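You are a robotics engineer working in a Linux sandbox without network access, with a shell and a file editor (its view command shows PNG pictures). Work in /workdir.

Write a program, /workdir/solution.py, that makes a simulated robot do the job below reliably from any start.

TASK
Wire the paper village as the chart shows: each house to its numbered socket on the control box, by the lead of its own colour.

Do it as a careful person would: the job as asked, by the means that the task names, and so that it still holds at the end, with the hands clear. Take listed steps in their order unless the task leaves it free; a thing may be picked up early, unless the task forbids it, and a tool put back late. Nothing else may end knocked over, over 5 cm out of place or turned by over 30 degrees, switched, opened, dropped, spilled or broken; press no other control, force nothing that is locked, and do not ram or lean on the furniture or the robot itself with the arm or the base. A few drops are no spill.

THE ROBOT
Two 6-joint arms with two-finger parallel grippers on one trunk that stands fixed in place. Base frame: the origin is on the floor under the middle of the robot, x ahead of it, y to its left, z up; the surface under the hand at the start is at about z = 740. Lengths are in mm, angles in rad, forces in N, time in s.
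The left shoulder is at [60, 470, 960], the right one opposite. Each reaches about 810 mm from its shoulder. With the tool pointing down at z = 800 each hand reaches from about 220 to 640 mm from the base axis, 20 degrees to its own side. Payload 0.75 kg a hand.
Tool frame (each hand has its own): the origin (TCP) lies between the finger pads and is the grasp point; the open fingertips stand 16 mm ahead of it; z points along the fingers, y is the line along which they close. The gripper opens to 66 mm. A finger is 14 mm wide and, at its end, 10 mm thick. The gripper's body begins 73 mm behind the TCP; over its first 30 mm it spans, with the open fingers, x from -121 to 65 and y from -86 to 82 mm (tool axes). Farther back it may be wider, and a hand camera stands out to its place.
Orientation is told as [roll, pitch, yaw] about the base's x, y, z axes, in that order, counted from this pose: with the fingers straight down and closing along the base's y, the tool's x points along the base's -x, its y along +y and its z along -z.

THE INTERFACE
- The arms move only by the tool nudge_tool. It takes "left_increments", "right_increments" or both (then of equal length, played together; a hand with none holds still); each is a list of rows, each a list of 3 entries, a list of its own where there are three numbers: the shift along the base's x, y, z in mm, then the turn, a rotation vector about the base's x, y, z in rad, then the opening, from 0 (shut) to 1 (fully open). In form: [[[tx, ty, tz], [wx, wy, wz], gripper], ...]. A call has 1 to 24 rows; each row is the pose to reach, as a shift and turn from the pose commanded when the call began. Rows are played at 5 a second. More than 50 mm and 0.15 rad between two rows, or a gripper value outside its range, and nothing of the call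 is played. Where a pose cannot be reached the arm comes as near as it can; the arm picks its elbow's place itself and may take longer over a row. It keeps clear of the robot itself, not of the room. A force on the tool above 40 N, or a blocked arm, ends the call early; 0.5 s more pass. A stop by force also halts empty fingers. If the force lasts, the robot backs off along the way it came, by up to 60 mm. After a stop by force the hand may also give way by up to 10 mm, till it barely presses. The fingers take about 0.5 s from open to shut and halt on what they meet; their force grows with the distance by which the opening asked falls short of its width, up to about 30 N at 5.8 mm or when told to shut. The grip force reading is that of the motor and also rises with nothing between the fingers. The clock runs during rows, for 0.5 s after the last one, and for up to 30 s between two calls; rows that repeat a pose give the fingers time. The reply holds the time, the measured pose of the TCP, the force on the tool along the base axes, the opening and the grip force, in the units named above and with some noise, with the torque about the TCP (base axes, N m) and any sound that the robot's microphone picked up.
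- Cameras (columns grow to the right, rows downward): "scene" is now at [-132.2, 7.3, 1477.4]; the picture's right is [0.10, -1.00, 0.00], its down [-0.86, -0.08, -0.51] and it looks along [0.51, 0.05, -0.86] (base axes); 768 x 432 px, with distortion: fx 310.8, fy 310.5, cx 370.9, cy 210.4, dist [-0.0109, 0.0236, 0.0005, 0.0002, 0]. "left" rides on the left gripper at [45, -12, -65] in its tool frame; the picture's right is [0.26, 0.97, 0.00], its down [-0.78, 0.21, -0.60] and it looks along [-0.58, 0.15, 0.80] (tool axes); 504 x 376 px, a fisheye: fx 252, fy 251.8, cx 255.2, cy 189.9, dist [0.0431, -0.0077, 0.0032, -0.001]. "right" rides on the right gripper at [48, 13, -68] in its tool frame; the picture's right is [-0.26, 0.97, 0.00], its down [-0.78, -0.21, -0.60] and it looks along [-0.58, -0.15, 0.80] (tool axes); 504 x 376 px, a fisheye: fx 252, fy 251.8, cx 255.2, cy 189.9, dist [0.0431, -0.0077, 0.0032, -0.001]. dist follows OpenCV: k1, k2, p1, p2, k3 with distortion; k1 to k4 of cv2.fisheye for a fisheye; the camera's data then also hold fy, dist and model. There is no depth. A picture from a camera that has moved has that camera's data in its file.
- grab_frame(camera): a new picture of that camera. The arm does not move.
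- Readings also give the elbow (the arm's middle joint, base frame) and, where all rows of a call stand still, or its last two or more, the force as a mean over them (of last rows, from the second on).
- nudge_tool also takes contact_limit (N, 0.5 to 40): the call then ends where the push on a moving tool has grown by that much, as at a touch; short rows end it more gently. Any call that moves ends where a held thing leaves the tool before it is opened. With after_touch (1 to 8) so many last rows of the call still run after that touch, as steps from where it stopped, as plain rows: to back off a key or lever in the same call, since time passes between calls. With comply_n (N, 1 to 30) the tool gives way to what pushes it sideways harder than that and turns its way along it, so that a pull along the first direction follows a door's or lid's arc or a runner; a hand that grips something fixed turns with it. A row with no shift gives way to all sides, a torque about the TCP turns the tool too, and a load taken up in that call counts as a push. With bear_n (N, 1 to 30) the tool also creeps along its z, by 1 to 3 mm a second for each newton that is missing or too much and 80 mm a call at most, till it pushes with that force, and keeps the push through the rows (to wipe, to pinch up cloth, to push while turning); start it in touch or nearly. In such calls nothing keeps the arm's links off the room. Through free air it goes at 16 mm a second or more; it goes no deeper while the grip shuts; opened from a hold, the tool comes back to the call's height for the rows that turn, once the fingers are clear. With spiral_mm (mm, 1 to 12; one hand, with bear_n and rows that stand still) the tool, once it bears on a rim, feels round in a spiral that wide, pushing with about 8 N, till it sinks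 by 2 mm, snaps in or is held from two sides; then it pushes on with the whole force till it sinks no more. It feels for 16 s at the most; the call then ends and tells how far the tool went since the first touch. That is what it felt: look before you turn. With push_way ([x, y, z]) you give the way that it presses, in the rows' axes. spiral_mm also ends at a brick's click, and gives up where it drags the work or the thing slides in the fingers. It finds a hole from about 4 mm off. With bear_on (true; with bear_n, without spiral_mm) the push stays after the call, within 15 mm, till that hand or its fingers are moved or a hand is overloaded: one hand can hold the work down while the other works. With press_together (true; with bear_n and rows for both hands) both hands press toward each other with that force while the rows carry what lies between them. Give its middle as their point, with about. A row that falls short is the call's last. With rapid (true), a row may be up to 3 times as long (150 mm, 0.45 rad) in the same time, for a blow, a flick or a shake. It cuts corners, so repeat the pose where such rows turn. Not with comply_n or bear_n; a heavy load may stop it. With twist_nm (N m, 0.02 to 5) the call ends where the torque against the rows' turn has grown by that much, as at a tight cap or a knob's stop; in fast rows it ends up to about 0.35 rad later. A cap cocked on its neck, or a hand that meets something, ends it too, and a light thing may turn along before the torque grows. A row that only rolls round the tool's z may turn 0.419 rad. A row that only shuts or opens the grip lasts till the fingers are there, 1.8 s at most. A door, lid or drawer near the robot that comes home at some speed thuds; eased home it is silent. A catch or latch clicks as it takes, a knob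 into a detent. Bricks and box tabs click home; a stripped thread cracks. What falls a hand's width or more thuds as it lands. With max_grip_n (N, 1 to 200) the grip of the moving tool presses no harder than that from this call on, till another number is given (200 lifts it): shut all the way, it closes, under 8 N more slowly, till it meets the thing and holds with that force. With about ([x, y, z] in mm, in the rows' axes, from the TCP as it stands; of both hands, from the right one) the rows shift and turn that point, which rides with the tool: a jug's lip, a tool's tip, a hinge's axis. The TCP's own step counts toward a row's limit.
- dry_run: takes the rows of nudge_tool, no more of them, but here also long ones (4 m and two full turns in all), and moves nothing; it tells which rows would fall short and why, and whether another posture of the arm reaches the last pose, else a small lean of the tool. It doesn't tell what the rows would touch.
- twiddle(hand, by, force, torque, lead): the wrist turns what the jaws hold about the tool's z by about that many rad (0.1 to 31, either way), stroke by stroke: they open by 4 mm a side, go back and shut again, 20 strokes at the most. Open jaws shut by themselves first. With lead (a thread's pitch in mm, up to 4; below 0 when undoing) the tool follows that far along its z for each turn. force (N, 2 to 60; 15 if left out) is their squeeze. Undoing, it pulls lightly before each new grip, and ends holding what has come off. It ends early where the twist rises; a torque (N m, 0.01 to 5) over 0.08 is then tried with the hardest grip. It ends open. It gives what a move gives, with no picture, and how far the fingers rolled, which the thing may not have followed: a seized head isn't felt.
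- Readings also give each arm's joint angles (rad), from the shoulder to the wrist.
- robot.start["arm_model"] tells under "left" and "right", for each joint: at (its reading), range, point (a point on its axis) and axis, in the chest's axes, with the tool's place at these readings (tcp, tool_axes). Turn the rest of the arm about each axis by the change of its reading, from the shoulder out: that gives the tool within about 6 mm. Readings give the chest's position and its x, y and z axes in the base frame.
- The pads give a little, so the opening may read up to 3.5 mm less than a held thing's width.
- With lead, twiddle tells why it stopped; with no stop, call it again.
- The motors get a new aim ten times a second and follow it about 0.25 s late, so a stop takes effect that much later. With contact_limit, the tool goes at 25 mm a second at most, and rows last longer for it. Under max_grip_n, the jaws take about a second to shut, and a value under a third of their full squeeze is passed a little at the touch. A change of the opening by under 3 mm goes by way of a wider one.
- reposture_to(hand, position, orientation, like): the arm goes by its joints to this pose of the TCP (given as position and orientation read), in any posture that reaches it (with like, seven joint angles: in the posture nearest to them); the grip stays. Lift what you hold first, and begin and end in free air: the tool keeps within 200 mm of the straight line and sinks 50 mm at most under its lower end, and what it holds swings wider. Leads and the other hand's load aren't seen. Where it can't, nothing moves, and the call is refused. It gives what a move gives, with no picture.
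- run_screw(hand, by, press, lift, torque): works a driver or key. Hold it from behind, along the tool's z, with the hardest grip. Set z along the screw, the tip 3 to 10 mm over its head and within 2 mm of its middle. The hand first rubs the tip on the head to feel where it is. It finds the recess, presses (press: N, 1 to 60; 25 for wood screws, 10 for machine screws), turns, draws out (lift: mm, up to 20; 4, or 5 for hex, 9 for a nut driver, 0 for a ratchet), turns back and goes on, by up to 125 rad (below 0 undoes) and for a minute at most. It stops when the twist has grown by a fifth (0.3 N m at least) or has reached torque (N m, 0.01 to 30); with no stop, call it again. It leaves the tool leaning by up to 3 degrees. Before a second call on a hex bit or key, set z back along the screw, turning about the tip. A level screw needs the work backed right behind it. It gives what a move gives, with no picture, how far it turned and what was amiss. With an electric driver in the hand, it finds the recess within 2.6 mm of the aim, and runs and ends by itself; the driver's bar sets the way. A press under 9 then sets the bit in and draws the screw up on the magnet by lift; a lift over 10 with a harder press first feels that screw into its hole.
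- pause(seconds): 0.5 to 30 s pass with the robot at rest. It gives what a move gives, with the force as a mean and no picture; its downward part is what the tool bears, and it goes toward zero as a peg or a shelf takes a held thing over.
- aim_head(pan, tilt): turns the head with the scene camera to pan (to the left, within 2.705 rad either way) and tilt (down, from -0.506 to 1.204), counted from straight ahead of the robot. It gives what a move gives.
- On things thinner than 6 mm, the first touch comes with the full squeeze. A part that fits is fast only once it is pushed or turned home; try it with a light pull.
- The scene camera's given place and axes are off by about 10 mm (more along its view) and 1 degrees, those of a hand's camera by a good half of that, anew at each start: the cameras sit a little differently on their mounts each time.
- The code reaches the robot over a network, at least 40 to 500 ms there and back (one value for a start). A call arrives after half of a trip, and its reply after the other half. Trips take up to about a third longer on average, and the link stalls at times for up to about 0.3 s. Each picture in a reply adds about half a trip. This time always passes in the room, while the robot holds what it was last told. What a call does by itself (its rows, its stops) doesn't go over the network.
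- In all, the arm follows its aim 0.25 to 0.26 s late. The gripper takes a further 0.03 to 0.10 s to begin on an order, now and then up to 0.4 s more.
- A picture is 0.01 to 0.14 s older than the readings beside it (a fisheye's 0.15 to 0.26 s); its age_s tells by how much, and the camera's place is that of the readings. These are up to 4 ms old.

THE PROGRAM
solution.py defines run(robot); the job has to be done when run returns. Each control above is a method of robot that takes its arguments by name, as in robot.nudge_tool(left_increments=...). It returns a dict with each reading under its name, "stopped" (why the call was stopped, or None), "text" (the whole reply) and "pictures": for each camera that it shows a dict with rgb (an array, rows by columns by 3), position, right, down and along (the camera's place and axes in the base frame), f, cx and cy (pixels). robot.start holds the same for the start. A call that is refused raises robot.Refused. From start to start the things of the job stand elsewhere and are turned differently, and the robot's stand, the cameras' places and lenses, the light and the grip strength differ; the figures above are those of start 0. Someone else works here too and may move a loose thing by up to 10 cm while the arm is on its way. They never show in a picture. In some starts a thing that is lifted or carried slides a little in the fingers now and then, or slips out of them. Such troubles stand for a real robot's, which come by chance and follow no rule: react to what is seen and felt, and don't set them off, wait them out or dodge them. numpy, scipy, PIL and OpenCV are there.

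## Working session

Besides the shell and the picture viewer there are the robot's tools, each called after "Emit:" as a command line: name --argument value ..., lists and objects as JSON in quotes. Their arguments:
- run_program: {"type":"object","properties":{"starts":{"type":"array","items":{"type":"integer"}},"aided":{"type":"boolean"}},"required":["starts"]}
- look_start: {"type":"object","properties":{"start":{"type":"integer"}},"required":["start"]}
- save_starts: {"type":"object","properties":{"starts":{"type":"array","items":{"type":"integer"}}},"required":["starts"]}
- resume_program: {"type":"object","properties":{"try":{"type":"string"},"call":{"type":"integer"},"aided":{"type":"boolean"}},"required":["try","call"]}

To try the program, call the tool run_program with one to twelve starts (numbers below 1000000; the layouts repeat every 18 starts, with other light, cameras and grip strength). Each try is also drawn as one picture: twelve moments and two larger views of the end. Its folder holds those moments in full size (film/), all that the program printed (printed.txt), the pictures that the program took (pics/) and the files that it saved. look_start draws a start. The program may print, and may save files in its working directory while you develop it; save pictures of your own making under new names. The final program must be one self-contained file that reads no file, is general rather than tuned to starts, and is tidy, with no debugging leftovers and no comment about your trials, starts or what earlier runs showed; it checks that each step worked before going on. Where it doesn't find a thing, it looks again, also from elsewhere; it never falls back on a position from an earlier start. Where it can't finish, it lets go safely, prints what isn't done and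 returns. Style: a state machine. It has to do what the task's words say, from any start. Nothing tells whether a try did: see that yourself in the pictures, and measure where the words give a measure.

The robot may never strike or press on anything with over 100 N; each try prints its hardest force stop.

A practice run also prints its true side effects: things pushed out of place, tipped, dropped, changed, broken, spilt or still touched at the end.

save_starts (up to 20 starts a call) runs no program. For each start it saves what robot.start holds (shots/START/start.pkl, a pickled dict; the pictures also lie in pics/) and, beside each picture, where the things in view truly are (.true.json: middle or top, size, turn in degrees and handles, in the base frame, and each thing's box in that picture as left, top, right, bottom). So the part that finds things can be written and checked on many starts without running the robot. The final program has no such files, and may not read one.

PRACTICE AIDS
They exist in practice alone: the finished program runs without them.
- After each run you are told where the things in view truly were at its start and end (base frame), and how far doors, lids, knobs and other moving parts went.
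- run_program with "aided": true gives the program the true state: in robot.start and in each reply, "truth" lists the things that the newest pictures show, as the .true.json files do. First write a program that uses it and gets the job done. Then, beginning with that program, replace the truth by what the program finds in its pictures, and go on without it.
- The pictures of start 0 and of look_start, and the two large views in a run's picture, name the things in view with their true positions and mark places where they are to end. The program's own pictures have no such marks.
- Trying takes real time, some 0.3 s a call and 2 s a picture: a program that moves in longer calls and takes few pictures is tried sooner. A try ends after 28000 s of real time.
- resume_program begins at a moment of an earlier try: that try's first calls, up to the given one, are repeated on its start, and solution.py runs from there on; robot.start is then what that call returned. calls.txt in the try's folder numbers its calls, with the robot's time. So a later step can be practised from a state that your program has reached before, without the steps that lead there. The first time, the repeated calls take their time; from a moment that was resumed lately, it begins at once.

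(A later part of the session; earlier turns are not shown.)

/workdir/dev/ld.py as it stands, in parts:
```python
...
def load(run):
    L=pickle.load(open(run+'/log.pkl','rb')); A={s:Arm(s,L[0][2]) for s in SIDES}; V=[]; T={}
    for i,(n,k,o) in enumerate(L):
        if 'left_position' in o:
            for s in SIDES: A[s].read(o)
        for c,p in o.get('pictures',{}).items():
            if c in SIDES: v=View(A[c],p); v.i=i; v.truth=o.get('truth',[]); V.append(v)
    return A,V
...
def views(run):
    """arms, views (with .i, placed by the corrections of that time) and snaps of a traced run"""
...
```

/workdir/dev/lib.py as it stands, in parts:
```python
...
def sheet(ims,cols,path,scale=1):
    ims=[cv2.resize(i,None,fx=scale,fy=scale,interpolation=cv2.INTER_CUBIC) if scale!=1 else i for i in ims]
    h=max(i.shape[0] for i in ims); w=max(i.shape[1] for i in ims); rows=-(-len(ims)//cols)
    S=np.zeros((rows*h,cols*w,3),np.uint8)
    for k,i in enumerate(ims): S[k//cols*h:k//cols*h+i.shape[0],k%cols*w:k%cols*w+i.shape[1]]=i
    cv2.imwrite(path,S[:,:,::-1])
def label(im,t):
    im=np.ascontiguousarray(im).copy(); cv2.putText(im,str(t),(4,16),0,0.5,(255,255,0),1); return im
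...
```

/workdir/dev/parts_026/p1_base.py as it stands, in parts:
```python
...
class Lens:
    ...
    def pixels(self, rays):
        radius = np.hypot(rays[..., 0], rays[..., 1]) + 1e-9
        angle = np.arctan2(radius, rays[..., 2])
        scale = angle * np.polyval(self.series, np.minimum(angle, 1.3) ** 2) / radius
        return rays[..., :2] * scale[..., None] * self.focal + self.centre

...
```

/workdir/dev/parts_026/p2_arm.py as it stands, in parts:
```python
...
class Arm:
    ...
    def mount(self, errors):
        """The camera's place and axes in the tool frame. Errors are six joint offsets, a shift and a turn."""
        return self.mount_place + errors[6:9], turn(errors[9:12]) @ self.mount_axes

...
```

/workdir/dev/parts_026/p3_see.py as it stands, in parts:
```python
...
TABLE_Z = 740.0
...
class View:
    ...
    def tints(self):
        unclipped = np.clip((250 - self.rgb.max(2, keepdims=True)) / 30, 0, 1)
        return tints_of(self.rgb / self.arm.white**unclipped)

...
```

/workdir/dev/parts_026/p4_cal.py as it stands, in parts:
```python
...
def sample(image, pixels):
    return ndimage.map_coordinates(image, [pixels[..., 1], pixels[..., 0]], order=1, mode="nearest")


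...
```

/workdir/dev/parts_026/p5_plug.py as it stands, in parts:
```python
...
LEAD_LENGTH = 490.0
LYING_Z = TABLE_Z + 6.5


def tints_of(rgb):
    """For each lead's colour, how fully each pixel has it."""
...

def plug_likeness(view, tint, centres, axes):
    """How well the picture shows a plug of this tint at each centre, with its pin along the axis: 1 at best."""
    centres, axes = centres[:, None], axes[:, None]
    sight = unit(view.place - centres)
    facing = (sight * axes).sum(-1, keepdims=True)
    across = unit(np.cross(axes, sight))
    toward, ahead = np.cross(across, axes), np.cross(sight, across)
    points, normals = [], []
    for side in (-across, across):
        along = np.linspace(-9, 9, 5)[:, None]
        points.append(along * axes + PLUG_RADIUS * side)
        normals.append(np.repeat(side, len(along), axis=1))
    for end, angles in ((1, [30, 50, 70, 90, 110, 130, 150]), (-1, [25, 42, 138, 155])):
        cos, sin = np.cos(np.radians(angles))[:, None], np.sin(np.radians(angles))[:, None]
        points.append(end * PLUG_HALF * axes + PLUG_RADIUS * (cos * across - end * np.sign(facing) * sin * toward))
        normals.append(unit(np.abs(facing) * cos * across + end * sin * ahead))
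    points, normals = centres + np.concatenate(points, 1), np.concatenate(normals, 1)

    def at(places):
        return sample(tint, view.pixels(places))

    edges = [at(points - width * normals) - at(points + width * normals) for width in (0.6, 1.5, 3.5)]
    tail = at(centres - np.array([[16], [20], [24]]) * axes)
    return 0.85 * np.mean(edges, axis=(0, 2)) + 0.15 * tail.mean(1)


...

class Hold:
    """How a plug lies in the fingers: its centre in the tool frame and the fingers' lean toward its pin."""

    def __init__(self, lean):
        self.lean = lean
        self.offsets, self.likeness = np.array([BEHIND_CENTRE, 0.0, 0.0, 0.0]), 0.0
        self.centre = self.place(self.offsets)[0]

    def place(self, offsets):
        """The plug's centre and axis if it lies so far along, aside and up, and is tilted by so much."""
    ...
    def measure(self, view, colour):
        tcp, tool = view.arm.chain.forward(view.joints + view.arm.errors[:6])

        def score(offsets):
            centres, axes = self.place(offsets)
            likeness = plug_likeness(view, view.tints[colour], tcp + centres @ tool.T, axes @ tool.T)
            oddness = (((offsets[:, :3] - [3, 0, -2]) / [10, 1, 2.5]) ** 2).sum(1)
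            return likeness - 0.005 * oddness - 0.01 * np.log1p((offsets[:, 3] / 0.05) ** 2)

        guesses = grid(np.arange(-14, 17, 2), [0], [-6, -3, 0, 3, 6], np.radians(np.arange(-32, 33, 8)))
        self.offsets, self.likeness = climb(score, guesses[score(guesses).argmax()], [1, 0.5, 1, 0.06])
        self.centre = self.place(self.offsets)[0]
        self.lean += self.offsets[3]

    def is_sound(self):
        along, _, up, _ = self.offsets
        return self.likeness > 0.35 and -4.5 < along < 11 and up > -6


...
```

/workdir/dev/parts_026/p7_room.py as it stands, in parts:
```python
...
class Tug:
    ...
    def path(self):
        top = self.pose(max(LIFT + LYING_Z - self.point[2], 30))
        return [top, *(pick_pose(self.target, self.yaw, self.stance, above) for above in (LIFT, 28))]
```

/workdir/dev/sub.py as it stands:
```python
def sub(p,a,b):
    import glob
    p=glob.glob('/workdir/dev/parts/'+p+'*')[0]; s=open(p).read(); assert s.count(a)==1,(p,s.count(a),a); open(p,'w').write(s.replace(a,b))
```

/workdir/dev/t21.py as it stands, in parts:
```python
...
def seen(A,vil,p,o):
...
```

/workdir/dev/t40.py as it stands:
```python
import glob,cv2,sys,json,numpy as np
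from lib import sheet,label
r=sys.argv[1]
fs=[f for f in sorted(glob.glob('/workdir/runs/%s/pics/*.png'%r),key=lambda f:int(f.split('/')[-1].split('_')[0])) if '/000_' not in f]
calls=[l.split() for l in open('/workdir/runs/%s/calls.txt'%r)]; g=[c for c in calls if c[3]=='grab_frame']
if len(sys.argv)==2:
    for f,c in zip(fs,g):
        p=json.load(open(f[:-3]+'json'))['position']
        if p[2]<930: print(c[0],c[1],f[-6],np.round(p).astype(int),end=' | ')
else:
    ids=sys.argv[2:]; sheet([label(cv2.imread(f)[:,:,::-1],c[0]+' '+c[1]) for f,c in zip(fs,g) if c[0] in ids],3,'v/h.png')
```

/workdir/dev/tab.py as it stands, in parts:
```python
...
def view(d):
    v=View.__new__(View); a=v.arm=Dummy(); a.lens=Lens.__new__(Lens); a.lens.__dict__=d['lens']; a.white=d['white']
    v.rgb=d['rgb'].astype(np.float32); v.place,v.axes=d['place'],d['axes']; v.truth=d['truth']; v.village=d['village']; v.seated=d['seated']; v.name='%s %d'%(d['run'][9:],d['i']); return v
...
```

```bash
cd /workdir/dev; cat sub.py; python - <<'E'
from sub import sub
sub('p5','''def plug_likeness(view, tint, centres, axes):
    """How well the picture shows a plug of this tint at each centre, with its pin along the axis: 1 at best."""
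''','''def plug_likeness(view, tint, centres, axes, hidden=None):
    """How well the picture shows a plug of this tint at each centre, with its pin along the axis: 1 at best.

    Where a mask of hidden pixels covers the outline, it counts as fairly well seen.
    """
''')
sub('p5','''    def at(places):
        return sample(tint, view.pixels(places))

    edges = [at(points - width * normals) - at(points + width * normals) for width in (0.6, 1.5, 3.5)]
    tail = at(centres - np.array([[16], [20], [24]]) * axes)
    return 0.85 * np.mean(edges, axis=(0, 2)) + 0.15 * tail.mean(1)
''','''    def at(places, image=tint):
        return sample(image, view.pixels(places))

    edges = np.mean([at(points - width * normals) - at(points + width * normals) for width in (0.6, 1.5, 3.5)], axis=0)
    if hidden is not None:
        edges += at(points, hidden) * (NEUTRAL - edges)
    tail = at(centres - np.array([[16], [20], [24]]) * axes)
    return 0.85 * edges.mean(1) + 0.15 * tail.mean(1)
''')
sub('p5','''class Hold:
''','''NEUTRAL = 0.55
BLUR = 1.5
MARG = (1, 6)


def hidden_by_finger(view):
    """The mask of the pixels that the finger on the camera's side covers while it holds a plug."""
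    place, axes = view.arm.mount(view.arm.errors)
    mask = np.zeros(view.rgb.shape[:2], np.float32)
    for corners, margin in zip(NEAR_FINGER * [1, -view.arm.sign, 1], MARG):
        outline = np.linspace(corners, np.roll(corners, -1, axis=0), 6, axis=1).reshape(-1, 3)
        outline = np.int32(view.arm.lens.pixels((outline - place) @ axes).round())
        cv2.fillPoly(mask, [outline], 1)
        cv2.polylines(mask, [outline], True, 1, 2 * margin)
    return ndimage.gaussian_filter(mask, BLUR)


class Hold:
''')
sub('p5','''LYING_Z = TABLE_Z + 6.5
''','''LYING_Z = TABLE_Z + 6.5
NEAR_FINGER = np.array([[[8.4, 6.7, 16.2], [20.0, 12.2, -40.0], [20.0, 25.0, -40.0], [8.4, 12.0, 16.2]],
                        [[25.3, 12.6, -44.6], [28.8, 12.6, -55.0], [28.8, 25.0, -55.0], [25.3, 25.0, -44.6]]])
''')
sub('p5','''view.arm.errors[:6])

        def score(offsets):
            centres, axes = self.place(offsets)
            likeness = plug_likeness(view, view.tints[colour], tcp + centres @ tool.T, axes @ tool.T)
''','''view.arm.errors[:6])
        hidden = hidden_by_finger(view)

        def score(offsets):
            centres, axes = self.place(offsets)
            likeness = plug_likeness(view, view.tints[colour], tcp + centres @ tool.T, axes @ tool.T, hidden)
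''')
E
cat > t53.py <<'E'
from ld import *
import re
rows=pickle.load(open('mounts.pkl','rb'))
U={}
for r in rows: U[r[0],r[2]]=r
R=sorted(U.values(),key=lambda r:-abs(r[4][1]))
ims=[]
for r in R[:7]+R[-1:]:
    A,get,L,S=views(r[1]); i=r[6][1]; v=get(i); im=v.rgb.astype(np.uint8)
    im=(255*(im/255.)**0.5).astype(np.uint8); m=hidden_by_finger(v)
    x0,y0=(150,100)
    c=cv2.resize(im[y0:y0+200,x0:x0+200],None,fx=2,fy=2,interpolation=cv2.INTER_CUBIC); m=cv2.resize(m[y0:y0+200,x0:x0+200],None,fx=2,fy=2)
    c[np.abs(m-0.5)<0.1]=(255,0,255)
    ims.append(label(c,'%s %s %d,%d,%d'%(r[0],r[2][0],*r[4])))
sheet(ims,4,'v/h.png')
E
python t53.py
```

```text
def sub(p,a,b):
    import glob
    p=glob.glob('/workdir/dev/parts/'+p+'*')[0]; s=open(p).read(); assert s.count(a)==1,(p,s.count(a),a); open(p,'w').write(s.replace(a,b))
```

View /workdir/dev/v/h.png

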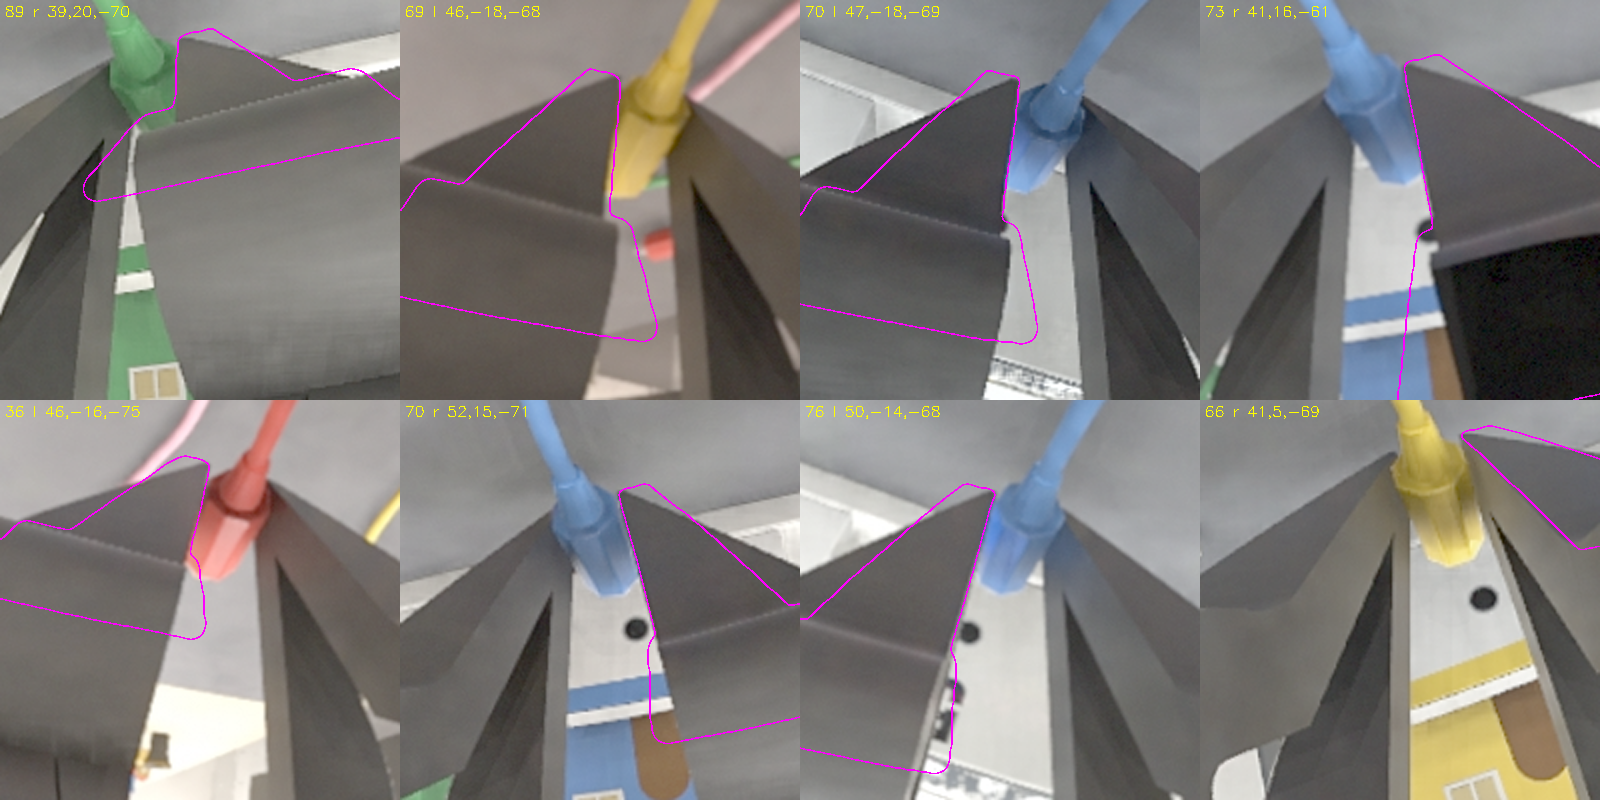

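```bash
cd /workdir/dev; python - <<'E'
from sub import sub
sub('p5','[28.8, 12.6, -55.0], [28.8, 25.0, -55.0]','[12.0, 12.6, -50.0], [12.0, 25.0, -50.0]')
E
cat > t54.py <<'E'
from ld import *
import re,os
if not os.path.exists('holds.pkl'):
    rows=pickle.load(open('mounts.pkl','rb')); H=[]
    for run in sorted({r[1] for r in rows}):
        A,get,L,S=views(run); col=None
        for l in open('/workdir/runs/%s/trace.txt'%run):
            m=re.search(r'== (?:grasp|push_home) \w+ (\w+)',l)
            if m: col=m[1]
            m=re.match(r'(\d+) t\d+ +hold \[(.*?)\] lean (-?\d+) L(-?[\d.]+) holes \[(.*?)\]',l)
            if m and L[int(m[1])][0]=='grab_frame':
                o=np.array(m[2].split(),float); v=get(int(m[1]))
                H.append((run,int(m[1]),col,np.radians(float(m[3])-o[3]),o,float(m[4])))
    pickle.dump(H,open('holds.pkl','wb'))
H=pickle.load(open('holds.pkl','rb'))
import ld
for a in sys.argv[1:]: exec(a,ld.__dict__)
out={}; cur=None
for run,i,col,lean,o,lk in H:
    if run!=cur: A,get,L,S=views(run); cur=run
    v=get(i); h=Hold(lean); h.measure(v,col); p=v.arm.mount(v.arm.errors)[0]
    out.setdefault((run,v.arm.side,round(abs(p[1]))),[]).append(np.r_[o,lk,h.offsets*[1,1,1,57.3],h.likeness,h.is_sound()])
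pickle.dump(out,open('hold_cmp.pkl','wb'))
np.set_printoptions(precision=2)
K=sorted(out,key=lambda k:-k[2])
for k in K[:6]:
    a=np.array(out[k]); print(k,len(a),'old',np.median(a[:,:5],0),'new',np.median(a[:,5:10],0),'sd',a[:,5:9].std(0))
a=np.vstack([out[k] for k in K[6:]]); d=a[:,5:9]-a[:,:4]
print(len(a),'old',np.median(a[:,:5],0),'new',np.median(a[:,5:10],0),'diff 50/95/100',np.percentile(abs(d),[50,95,100],axis=0),'unsound',(a[:,10]==0).sum())
E
time python t54.py
```

```text
('027_start89', 'right', 20) 4 old [-6.6  -1.1  -3.1   0.2   0.46] new [ 3.06 -0.23 -1.12 -0.21  0.63] sd [0.52 0.1  0.16 0.09]
('025_start69', 'left', 19) 9 old [ 4.1   0.6  -2.4  -0.2   0.61] new [ 2.75  0.06 -1.69  0.    0.66] sd [1.28 0.19 0.46 0.59]
('025_start70', 'left', 18) 12 old [ 5.15  0.6  -3.35 -0.1   0.6 ] new [ 4.59  0.02 -1.78  0.43  0.65] sd [4.12 0.26 1.27 3.99]
('024_start36', 'left', 17) 3 old [ 5.9   0.3  -1.9   0.2   0.69] new [ 5.44  0.16 -1.81  1.29  0.65] sd [2.77 0.12 0.47 0.81]
('024_start36', 'left', 16) 8 old [ 4.55  0.1  -1.15  0.2   0.77] new [ 4.59  0.2  -1.22  0.21  0.71] sd [0.84 0.17 0.41 0.76]
('025_start70', 'right', 16) 7 old [ 2.1  -0.1  -0.6   0.2   0.79] new [ 2.44 -0.28 -1.25  0.    0.77] sd [0.68 0.26 1.85 1.89]
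364 old [ 1.9  0.  -0.9  0.2  0.7] new [ 1.91  0.   -0.81  0.21  0.7 ] diff 50/95/100 [[0.11 0.03 0.09 0.19]
 [0.6  0.21 0.42 0.6 ]
 [1.68 0.73 1.16 1.7 ]] unsound 10
real	2m6.174s
user	2m1.128s
sys	0m3.230s
```

```bash
cd /workdir/dev; python - <<'E'
import pickle,numpy as np
np.set_printoptions(precision=2,suppress=True,linewidth=200)
out=pickle.load(open('hold_cmp.pkl','rb'))
for k,v in out.items():
    for a in v:
        old=a[4]>0.35 and -4.5<a[0]<11 and a[2]>-6
        if not old or not a[10]: print(k,a)
E
python t40.py 026_start82 | cut -c1-3300
```

```text
('024_start36', 'left', 17) [11.8   0.4  -1.6   0.2   0.73 10.88  0.16 -0.88  1.29  0.67  1.  ]
('024_start37', 'right', 13) [-1.   -0.2  -7.1   0.4   0.7  -1.   -0.25 -7.06  0.64  0.69  0.  ]
('024_start38', 'left', 7) [13.8  -1.1   0.    6.    0.72 13.75 -1.12  0.    6.02  0.72  0.  ]
('024_start38', 'right', 12) [ 2.4  -0.1  -6.2   1.3   0.65  2.44 -0.09 -6.19  1.5   0.65  0.  ]
('024_start44', 'left', 11) [ 1.5  -0.6  -6.    2.1   0.73  1.94 -0.5  -6.38  2.15  0.72  0.  ]
('024_start44', 'right', 12) [17.1   0.    1.1  16.2   0.6  16.88  0.06  1.19 16.43  0.6   0.  ]
('024_start46', 'right', 10) [-12.    -0.1   -4.2    2.1    0.22 -12.    -0.09  -4.19   2.36   0.22   0.  ]
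('024_start46', 'right', 9) [17.8  -0.    6.6  32.6   0.49 16.12  0.28  6.38 32.    0.48  0.  ]
('025_start68', 'right', 11) [ 3.9   0.1  -7.9   1.8   0.72  3.88  0.12 -7.88  1.55  0.72  0.  ]
('025_start70', 'left', 18) [ 3.4   0.6  -4.1  -2.1   0.54 18.44 -0.59  0.12 14.71  0.65  0.  ]
('025_start72', 'left', 9) [ 1.9  -0.6  -6.4   3.1   0.78  2.19 -0.5  -6.62  2.79  0.78  0.  ]
('025_start77', 'left', 8) [-4.7  -0.4   1.6  -1.8   0.69 -4.69 -0.38  1.56 -1.55  0.69  0.  ]
('027_start89', 'right', 20) [-7.7  -1.   -2.6   0.2   0.44  3.12 -0.09 -1.25 -0.21  0.63  1.  ]
('027_start89', 'right', 20) [-8.9  -0.9  -2.    0.9   0.42  3.38 -0.16 -1.   -0.21  0.61  1.  ]
('027_start89', 'right', 20) [-5.5  -1.2  -3.6  -0.9   0.51  2.   -0.31 -0.94  0.    0.64  1.  ]
5 4.6 f [270  88 929] | 8 10.9 f [328 226 906] | 9 11.0 h [ 328 -319  906] | 11 15.6 f [343  94 878] | 12 15.7 h [ 352 -196  877] | 14 19.0 f [369 146 885] | 15 19.1 h [ 380 -251  883] | 33 68.0 h [ 469 -121  864] | 43 92.2 h [ 404 -210  840] | 48 99.0 h [ 404 -207  847] | 51 104.1 h [ 408 -147  824] | 58 114.6 h [ 420 -144  860] | 64 125.7 f [370  95 834] | 69 132.1 f [373  91 836] | 72 137.7 f [395 -66 815] | 79 147.8 f [406 -58 842] | 86 165.7 h [ 438 -334  828] | 91 172.4 h [ 440 -338  847] | 94 179.4 h [408 -22 821] | 101 189.1 h [422 -21 855] | 108 202.2 f [362  11 840] | 113 208.5 f [365   9 839] | 116 215.8 f [395 262 823] | 123 225.9 f [410 266 862] | 130 241.2 h [ 394 -231  845] | 135 247.4 h [ 395 -230  844] | 139 255.3 h [414  61 824] | 146 265.4 h [431  46 856] | 153 279.5 f [408 120 838] | 158 285.8 f [411 119 840] | 161 292.8 f [396 154 822] | 168 303.6 f [427 155 867] | 174 316.1 h [ 344 -330  843] | 181 324.1 h [ 347 -326  847] | 184 331.3 h [ 404 -364  818] | 191 341.6 h [ 420 -355  855] | 197 352.8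 f [412 165 842] | 202 359.1 f [411 163 842] | 206 368.6 f [381  -4 790] | 217 394.9 f [391  23 843] | 219 400.2 f [394 -50 860] | 221 405.0 f [400 -11 852] | 229 424.5 f [390  24 836] | 231 429.8 f [378 -63 868] | 233 433.3 f [398 -24 928] | 249 459.8 h [301 -42 891] | 263 484.7 h [397 -72 844] | 265 489.6 h [423  -7 857] | 267 494.6 h [400 -74 857] | 275 513.3 h [398 -73 842] | 277 518.4 h [426  -4 856] | 279 523.7 h [394 -75 858] | 296 555.5 f [420  62 847] | 310 582.1 h [392 -67 840] | 312 585.3 h [425 -45 843] | 314 588.9 h [382 -69 860] | 321 605.7 h [389 -68 842] | 323 609.7 h [430 -36 846] | 325 613.9 h [378 -68 860] | 340 640.1 h [ 392 -227  868] | 352 664.3 h [ 418 -168  842] | 357 670.6 h [ 427 -162  843] | 361 678.9 h [404  15 819] | 368 688.8 h [416  17 844] | 375 702.9 f [334 235 840] | 381 709.9 f [334 230 846] | 384 716.4 f [396  31 818] | 391 726.3 f [412  31 855] | 397 738.2 h [ 287 -131  841] | 402 744.4 h [ 288 -131  845] | 405 750.5 h [ 406 -257  822] | 412 760.3 h [ 420 -256  858] | 431 787.2 f [418 156 857] | 451 816.0 h [424 -61 856] | 
```

```bash
cd /workdir/dev; python t40.py 026_start82 202 206 217 219 221 229 263 265 267 275 310 312; cp v/h.png v/h2.png; python - <<'E'
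from ld import *
H=pickle.load(open('holds.pkl','rb'))
h=[x for x in H if x[0]=='025_start70' and abs(x[5]-0.54)<0.001][0]; print(h)
A,get,L,S=views(h[0]); v=get(h[1]); m=hidden_by_finger(v)
im=v.rgb.astype(np.uint8)[100:300,150:350]; t=(np.dstack([v.tints[h[2]]]*3)*255).astype(np.uint8)[100:300,150:350]
ims=[cv2.resize(x,None,fx=2,fy=2) for x in (im,t)]
sheet(ims,2,'v/h.png')
E
```

```text
('025_start70', 226, 'pink', np.float64(0.5951572749300664), array([ 3.4,  0.6, -4.1, -2.1]), 0.54)
```

View /workdir/dev/v/h.png

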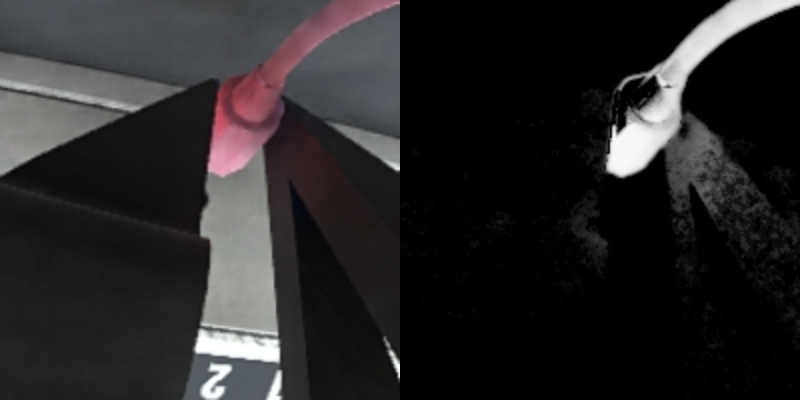

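View /workdir/dev/v/h2.png

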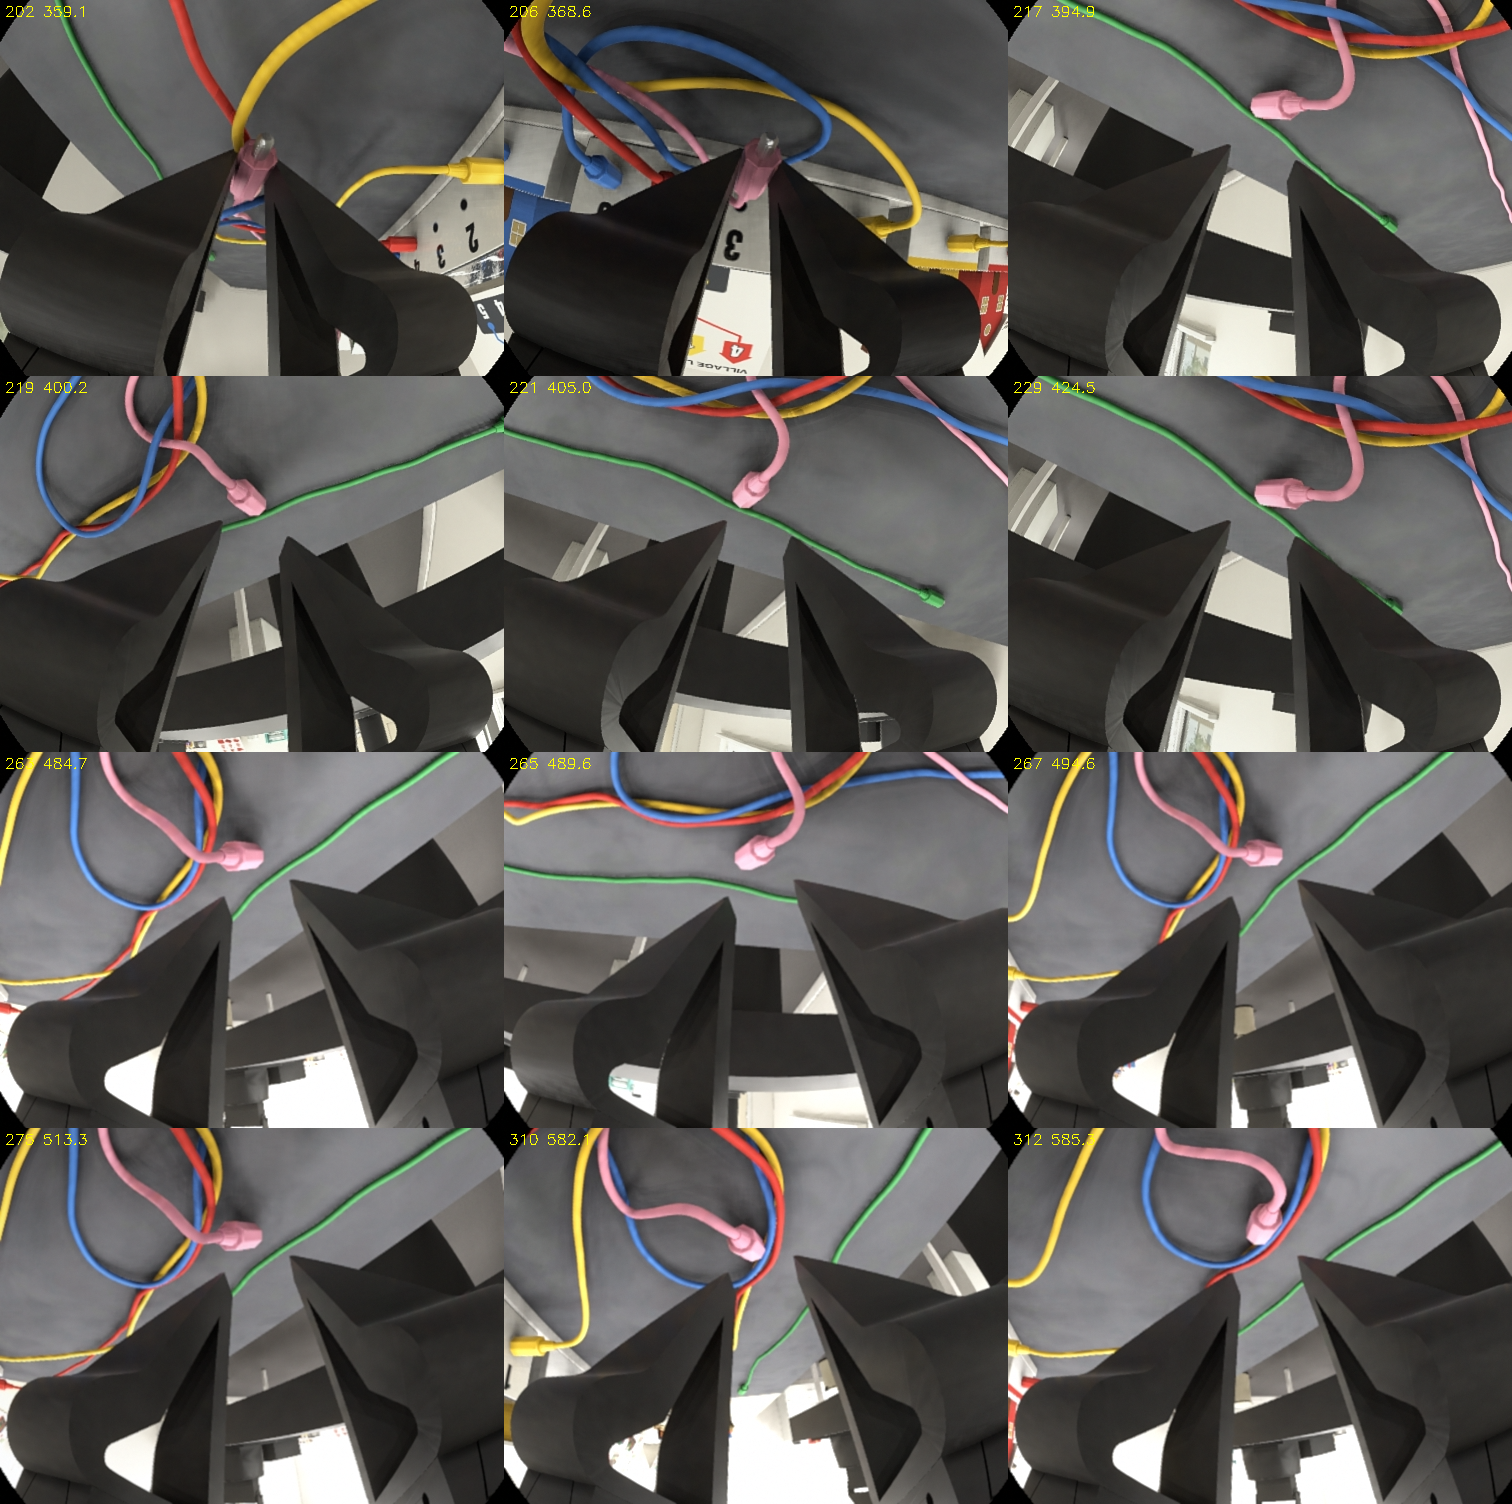

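```bash
cd /workdir/dev; python t40.py 026_start82 197 202 | head -1; python t40.py 026_start88 | sed 's/ \+/ /g; s/\.[0-9] / /g; s/\[ /[/g' | cut -c1-5200
```

```text
5 6 f [271 92 927] | 6 6 h [270 -148 930] | 8 13 f [288 224 907] | 9 14 h [282 -317 904] | 11 19 f [310 96 881] | 12 19 h [298 -183 883] | 14 23 f [338 154 881] | 15 24 h [325 -238 883] | 33 73 f [352 103 865] | 53 121 h [441 -16 859] | 75 174 h [382 -314 845] | 80 181 h [385 -312 846] | 83 189 h [353 -349 819] | 90 202 h [365 -345 860] | 96 215 h [399 -6 842] | 105 227 h [394 2 846] | 108 235 h [359 26 830] | 115 246 h [375 27 859] | 130 281 f [385 162 845] | 135 288 f [396 149 836] | 138 295 f [353 -70 808] | 145 307 f [364 -68 838] | 151 320 h [341 -141 840] | 156 328 h [336 -141 844] | 159 335 h [349 -135 820] | 166 346 h [364 -131 858] | 181 379 f [371 136 845] | 186 387 f [374 134 846] | 189 395 f [360 158 820] | 196 406 f [372 158 857] | 203 421 h [360 -200 843] | 208 433 h [362 -197 845] | 211 441 h [350 84 825] | 219 455 h [360 76 861] | 237 485 f [374 70 856] | 253 517 h [380 -2 846] | 255 521 h [375 31 867] | 272 561 h [379 -4 845] | 288 596 h [281 -14 858] | 308 633 h [313 -19 860] | 326 670 f [429 56 860] | 340 701 f [427 53 863] | 357 735 f [366 45 876] | 380 777 h [276 -31 860] | 403 818 h [296 -30 879] | 426 858 h [326 22 856] | 447 896 h [325 20 857] | 468 934 h [324 26 857] | 498 984 f [368 -3 861] | 513 1012 f [367 28 841] | 518 1021 f [372 22 841] | 521 1025 f [358 70 821] | 528 1037 f [367 70 853] | 543 1064 h [304 2 859] | 563 1099 f [257 -35 863] | 583 1136 h [290 -24 857] | 603 1172 h [316 -42 861] | 623 1207 h [262 -45 861] | 643 1243 h [261 -50 875] | 666 1282 h [305 -38 879] | 688 1321 h [352 -7 844] | 709 1359 h [284 -39 878] | 733 1400 h [341 -74 886] | 756 1441 h [327 -72 887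] | 778 1480 f [268 -32 863] | 801 1518 f [277 -58 859] | 823 1558 f [415 110 876] | 843 1599 h [371 -16 892] | 866 1640 f [368 51 915] | 879 1668 f [400 102 846] | 884 1675 f [386 99 845] | 895 1700 h [327 -11 841] | 900 1707 h [318 -11 841] | 903 1715 h [340 -350 786] | 911 1729 h [338 -348 813] | 926 1759 f [359 33 841] | 941 1792 f [354 30 838] | 956 1822 f [266 227 869] | 977 1866 h [283 -283 842] | 983 1874 h [285 -282 843] | 986 1882 h [349 -243 824] | 993 1894 h [364 -243 864] | 999 1907 f [274 83 852] | 1004 1914 f [275 80 853] | 1008 1923 f [368 34 837] | 1015 1935 f [392 34 872] | 1030 1960 f [285 138 844] | 1035 1967 f [286 133 844] | 1038 1974 f [359 -38 821] | 1045 1985 f [376 -36 854] | 1078 2035 f [370 -3 860] | 1093 2060 f [343 157 864] | 1104 2085 f [334 220 845] | 1109 2092 f [341 218 844] | 1112 2099 f [360 269 821] | 1119 2110 f [372 268 859] | 1137 2141 h [340 -352 834] | 
```

View /workdir/runs/026_start88/film.png

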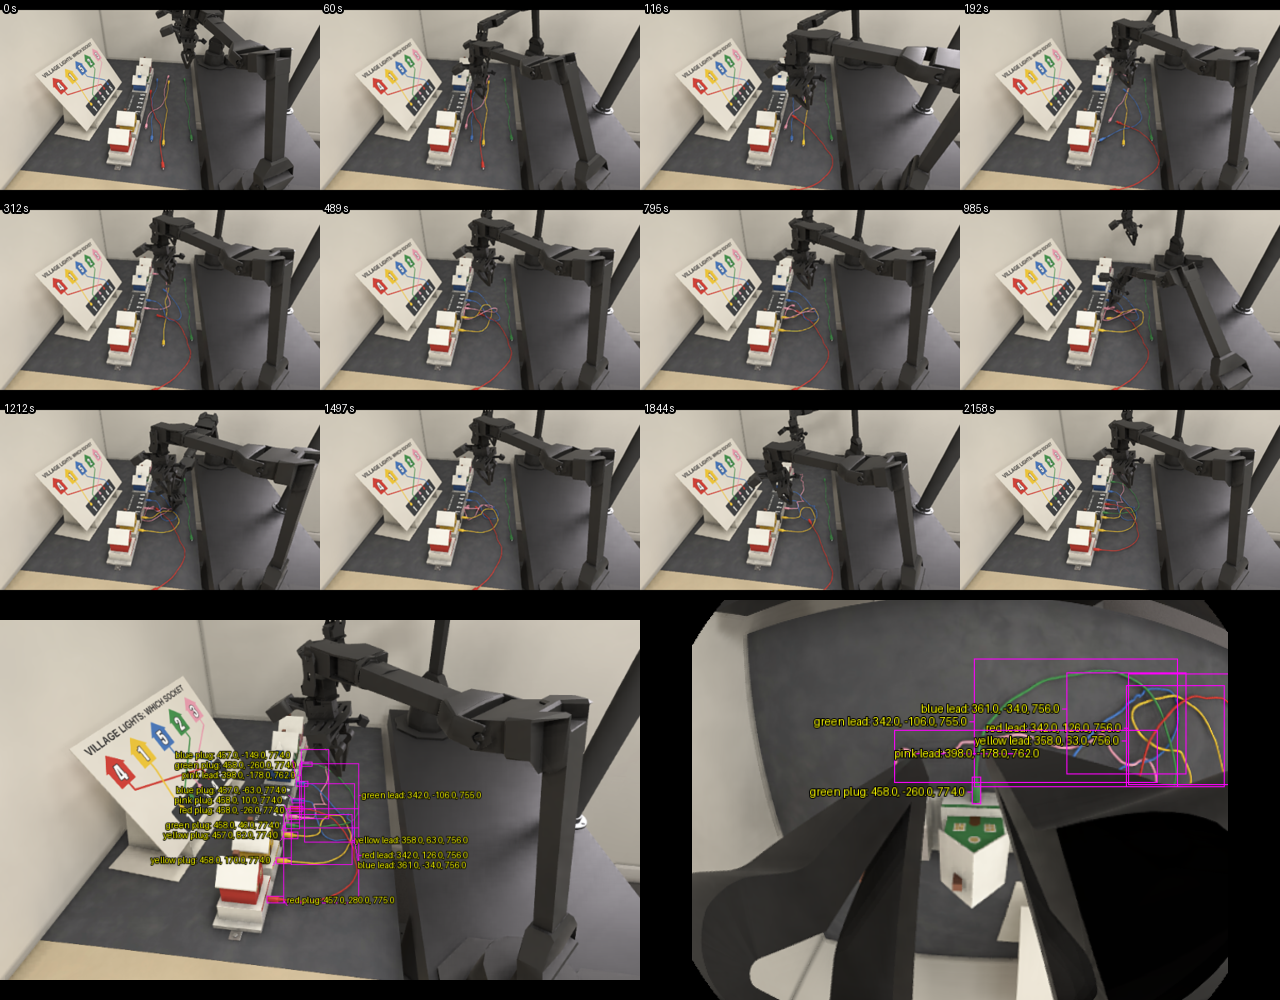

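```bash
cd /workdir/dev; python t40.py 026_start88 90 115 219 237 253 288 357 468 583 709 843 895
```

```text
(no output)
```

View /workdir/dev/v/h.png

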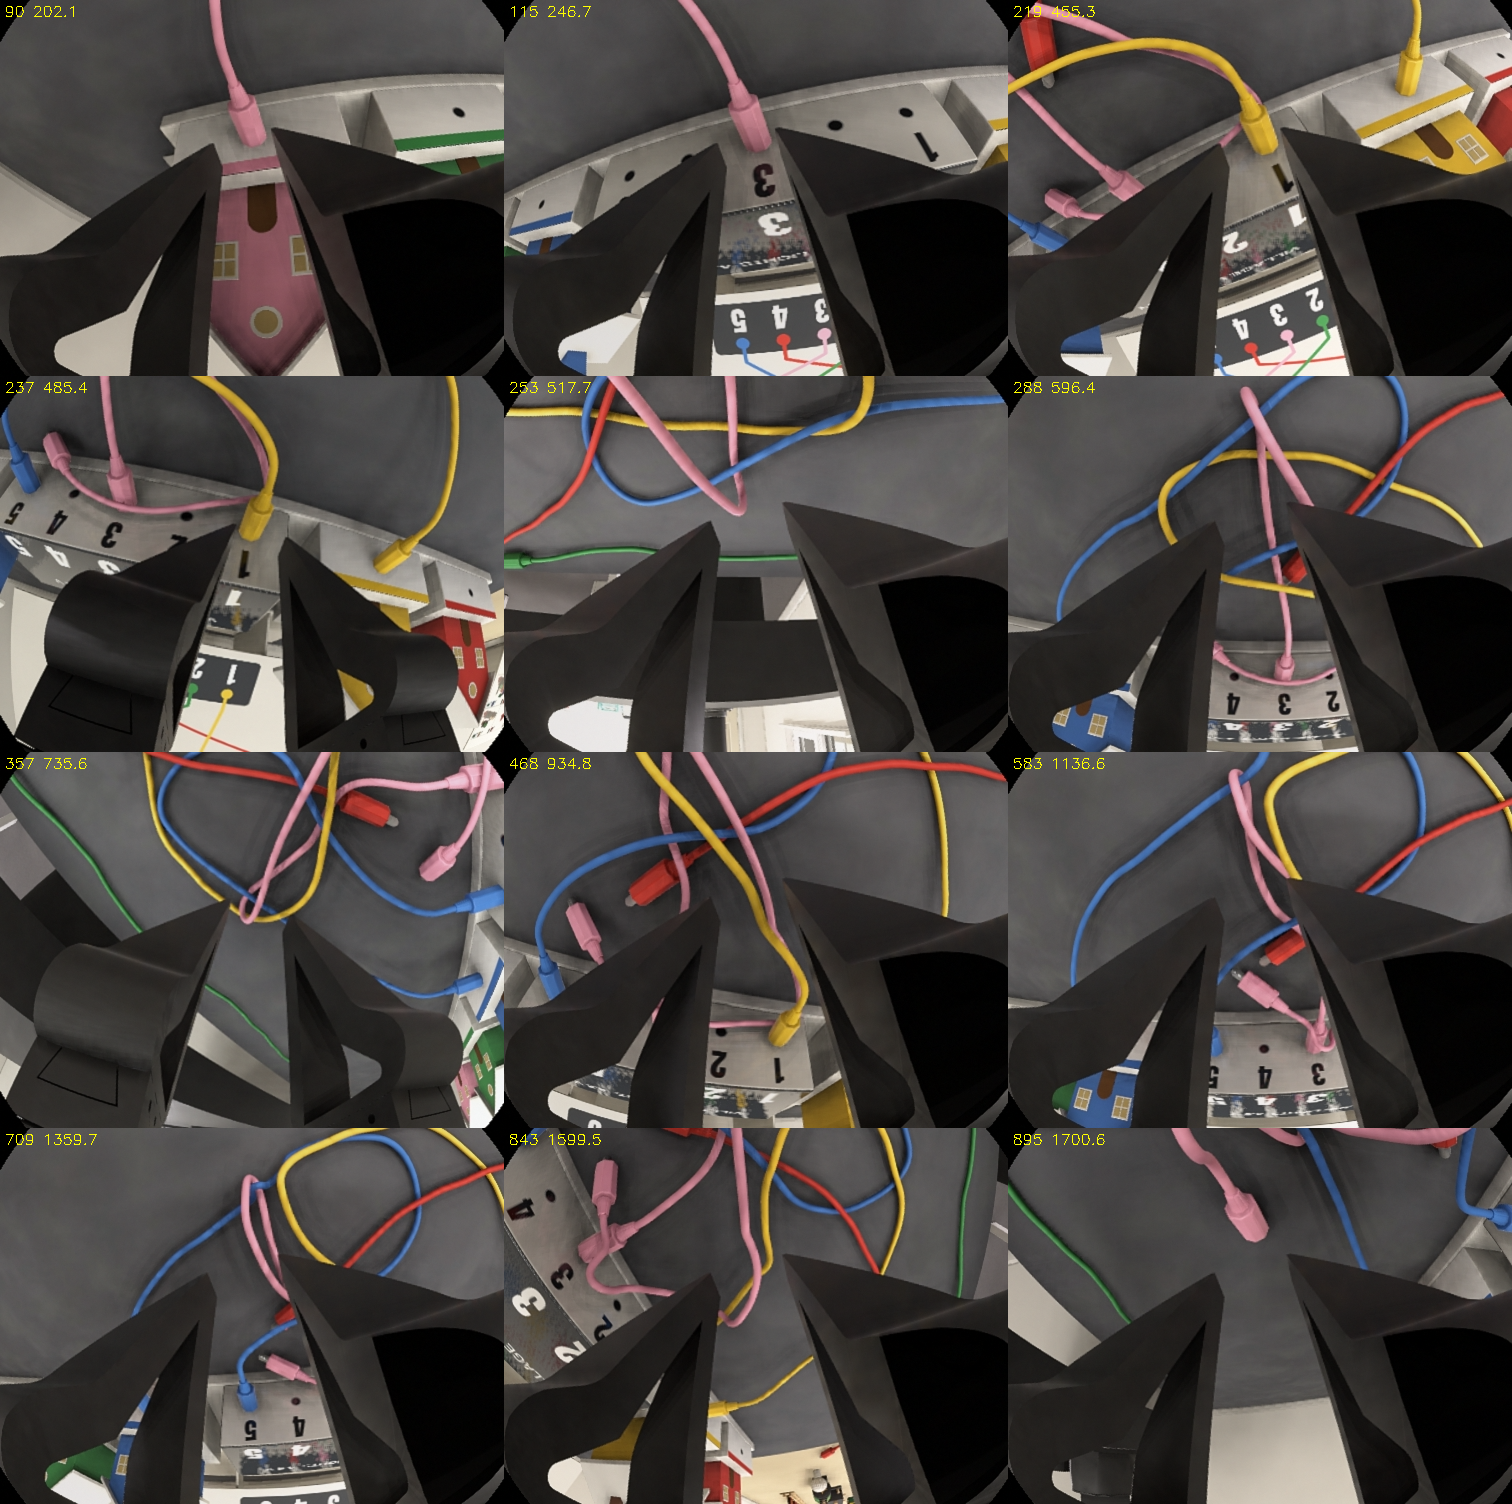

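```bash
cd /workdir/dev; python - <<'E'
from ld import *
import json
r='026_start88'
fs=[f for f in sorted(glob.glob('/workdir/runs/%s/pics/*.png'%r),key=lambda f:int(f.split('/')[-1].split('_')[0])) if '/000_' not in f]
g=[c for c in (l.split() for l in open('/workdir/runs/%s/calls.txt'%r)) if c[3]=='grab_frame']
ims=[label(cv2.imread(f)[:,:,::-1],c[0]) for f,c in zip(fs,g) if c[0] in ('203','208','211')]
A,get,L,S=views('025_start72')
ids=[i for i in range(228,246) if L[i][0]=='grab_frame'][:3]
ims+=[label(get(i).rgb.astype(np.uint8),i) for i in ids]
sheet(ims,3,'v/h.png')
E
grep -E "^2(2[5-9]|3[0-9]|4[0-2]) " ../runs/025_start72/trace.txt | cut -c1-170
```

```text
225 t417    l 8 [ 340.8  342.6 1030.   -15.   -11.     0. ] e [ 1.4 -1.6  5.5  0.5  0.7 -0.3] F [ 5.  -2.6  1.5] w 19.5
226 t423    r 24 [ 369.  -270.5  792.5  -74.    25.     0. ] e [-3.2 -3.   1.3  0.2  1.7 -0.8] F [0.9 0.4 3.1] w 23.7
227 t423 == grasp right yellow hole 2 [ 368.3 -274.5  746.5] yaw -80 L0.83 stance [25.  0.] cost 1.6 cpu 93
228 t425    r 4 [ 367.8 -271.6  758.5  -80.    25.     0. ] e [ 0.1 -1.1  0.2 -0.1  0.3  0.2] F [-2.5 -2.7  1.9] w 23.7
229 t427    r 4 [ 367.8 -271.6  745.   -80.    25.     0. ] e [-0.3 -1.   1.6 -0.1  0.1  0.3] F [-4.2 -3.1  6.9] w 23.9
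230 t428    r 2 [ 367.8 -271.6  745.   -80.    25.     0. ] e [-1.7 -1.4  1.5 -0.3  0.3 -0. ] F [-4.8 -1.6  8.7] w 11.8
231 t429    r 5 [ 367.8 -271.6  792.5  -80.    25.     0. ] e [ 1.1  0.  -0.1 -0.1  0.   0. ] F [-0.2 -0.2 -4.4] w 11.8
232 t429    hold [ 6.8  0.2 -4.9  0. ] lean 25 L0.79 holes [] 
232 t429 == carry  cpu 93
233 t435    r 23 [417.9  80.9 798.7   0.   25.   15. ] e [ -0.   -3.2 -12.8   0.3  -2.   -0.7] F [0.8 1.4 2.3] w 11.8 heard: pop
233 t435 == insert  cpu 94
234 t436    r 3 [425.9  80.9 775.7   0.   25.   15. ] e [ 0.4 -0.5 -0.8 -0.1 -0.   0.2] F [-2.8 -5.9  3.1] w 11.8
235 t436    hold [ 6.9  0.2 -5.3 -1.1] lean 24 L0.69 holes [2] 
236 t438    r 3 [432.7  80.8 780.1   0.   23.9  15. ] e [-0.5 -1.1 -1.6 -0.2 -0.2 -0.2] F [ -6.6 -10.1   2.3] w 11.8
237 t440    r 2 [438.7  80.8 780.1   0.   23.9  15. ] e [-0.9 -0.4 -0.7 -0.2 -0.1  0.1] F [-5.5 -8.7  2.1] w 11.8
238 t441    r 6 [445.2  80.8 780.1   0.   23.9  15. ] e [ 3.3 -1.3  0.1 -0.2  0.  -0.1] F [-7.3 -5.1  2.7] w 11.8
238 t441    press 3 gap 3.2 (0, 1)
239 t444    r 10 [451.7  80.8 780.1   0.   23.9  15. ] e [ 1.4  0.7 -4.   0.2 -0.3 -0.1] F [-7.1 -9.1 -1.2] w 11.8
239 t444    press 12.0 gap -1.4 (0, 1)
240 t446    r 10 [455.4  81.2 776.    0.6  24.7  15.5] e [0. 0. 0. 0. 0. 0.] F [-3.  -6.   0.5] w 11.8 stopped in row 6 (right hand): the arm was blocked; the commanded p
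240 t446 !! push ended early: stopped in row 6 (right hand): the arm was blocked; the commanded pose is now the measured one
240 t446    press 20.0 gap -3.6 (0, 1)
240 t446 == let_go  cpu 95
241 t447    r 2 [455.4  81.2 776.    0.6  24.7  15.5] e [ 0.3 -0.8  0.4  0.   0.  -0.3] F [-4.  -6.5  0.7] w 19.9
242 t449    r 4 [441.2  72.  807.1   0.6  24.7  15.2] e [-0.7  0.7  2.3 -0.3 -0.4 -0.5] F [ 8.1 11.5 -2.6] w 19.9
```

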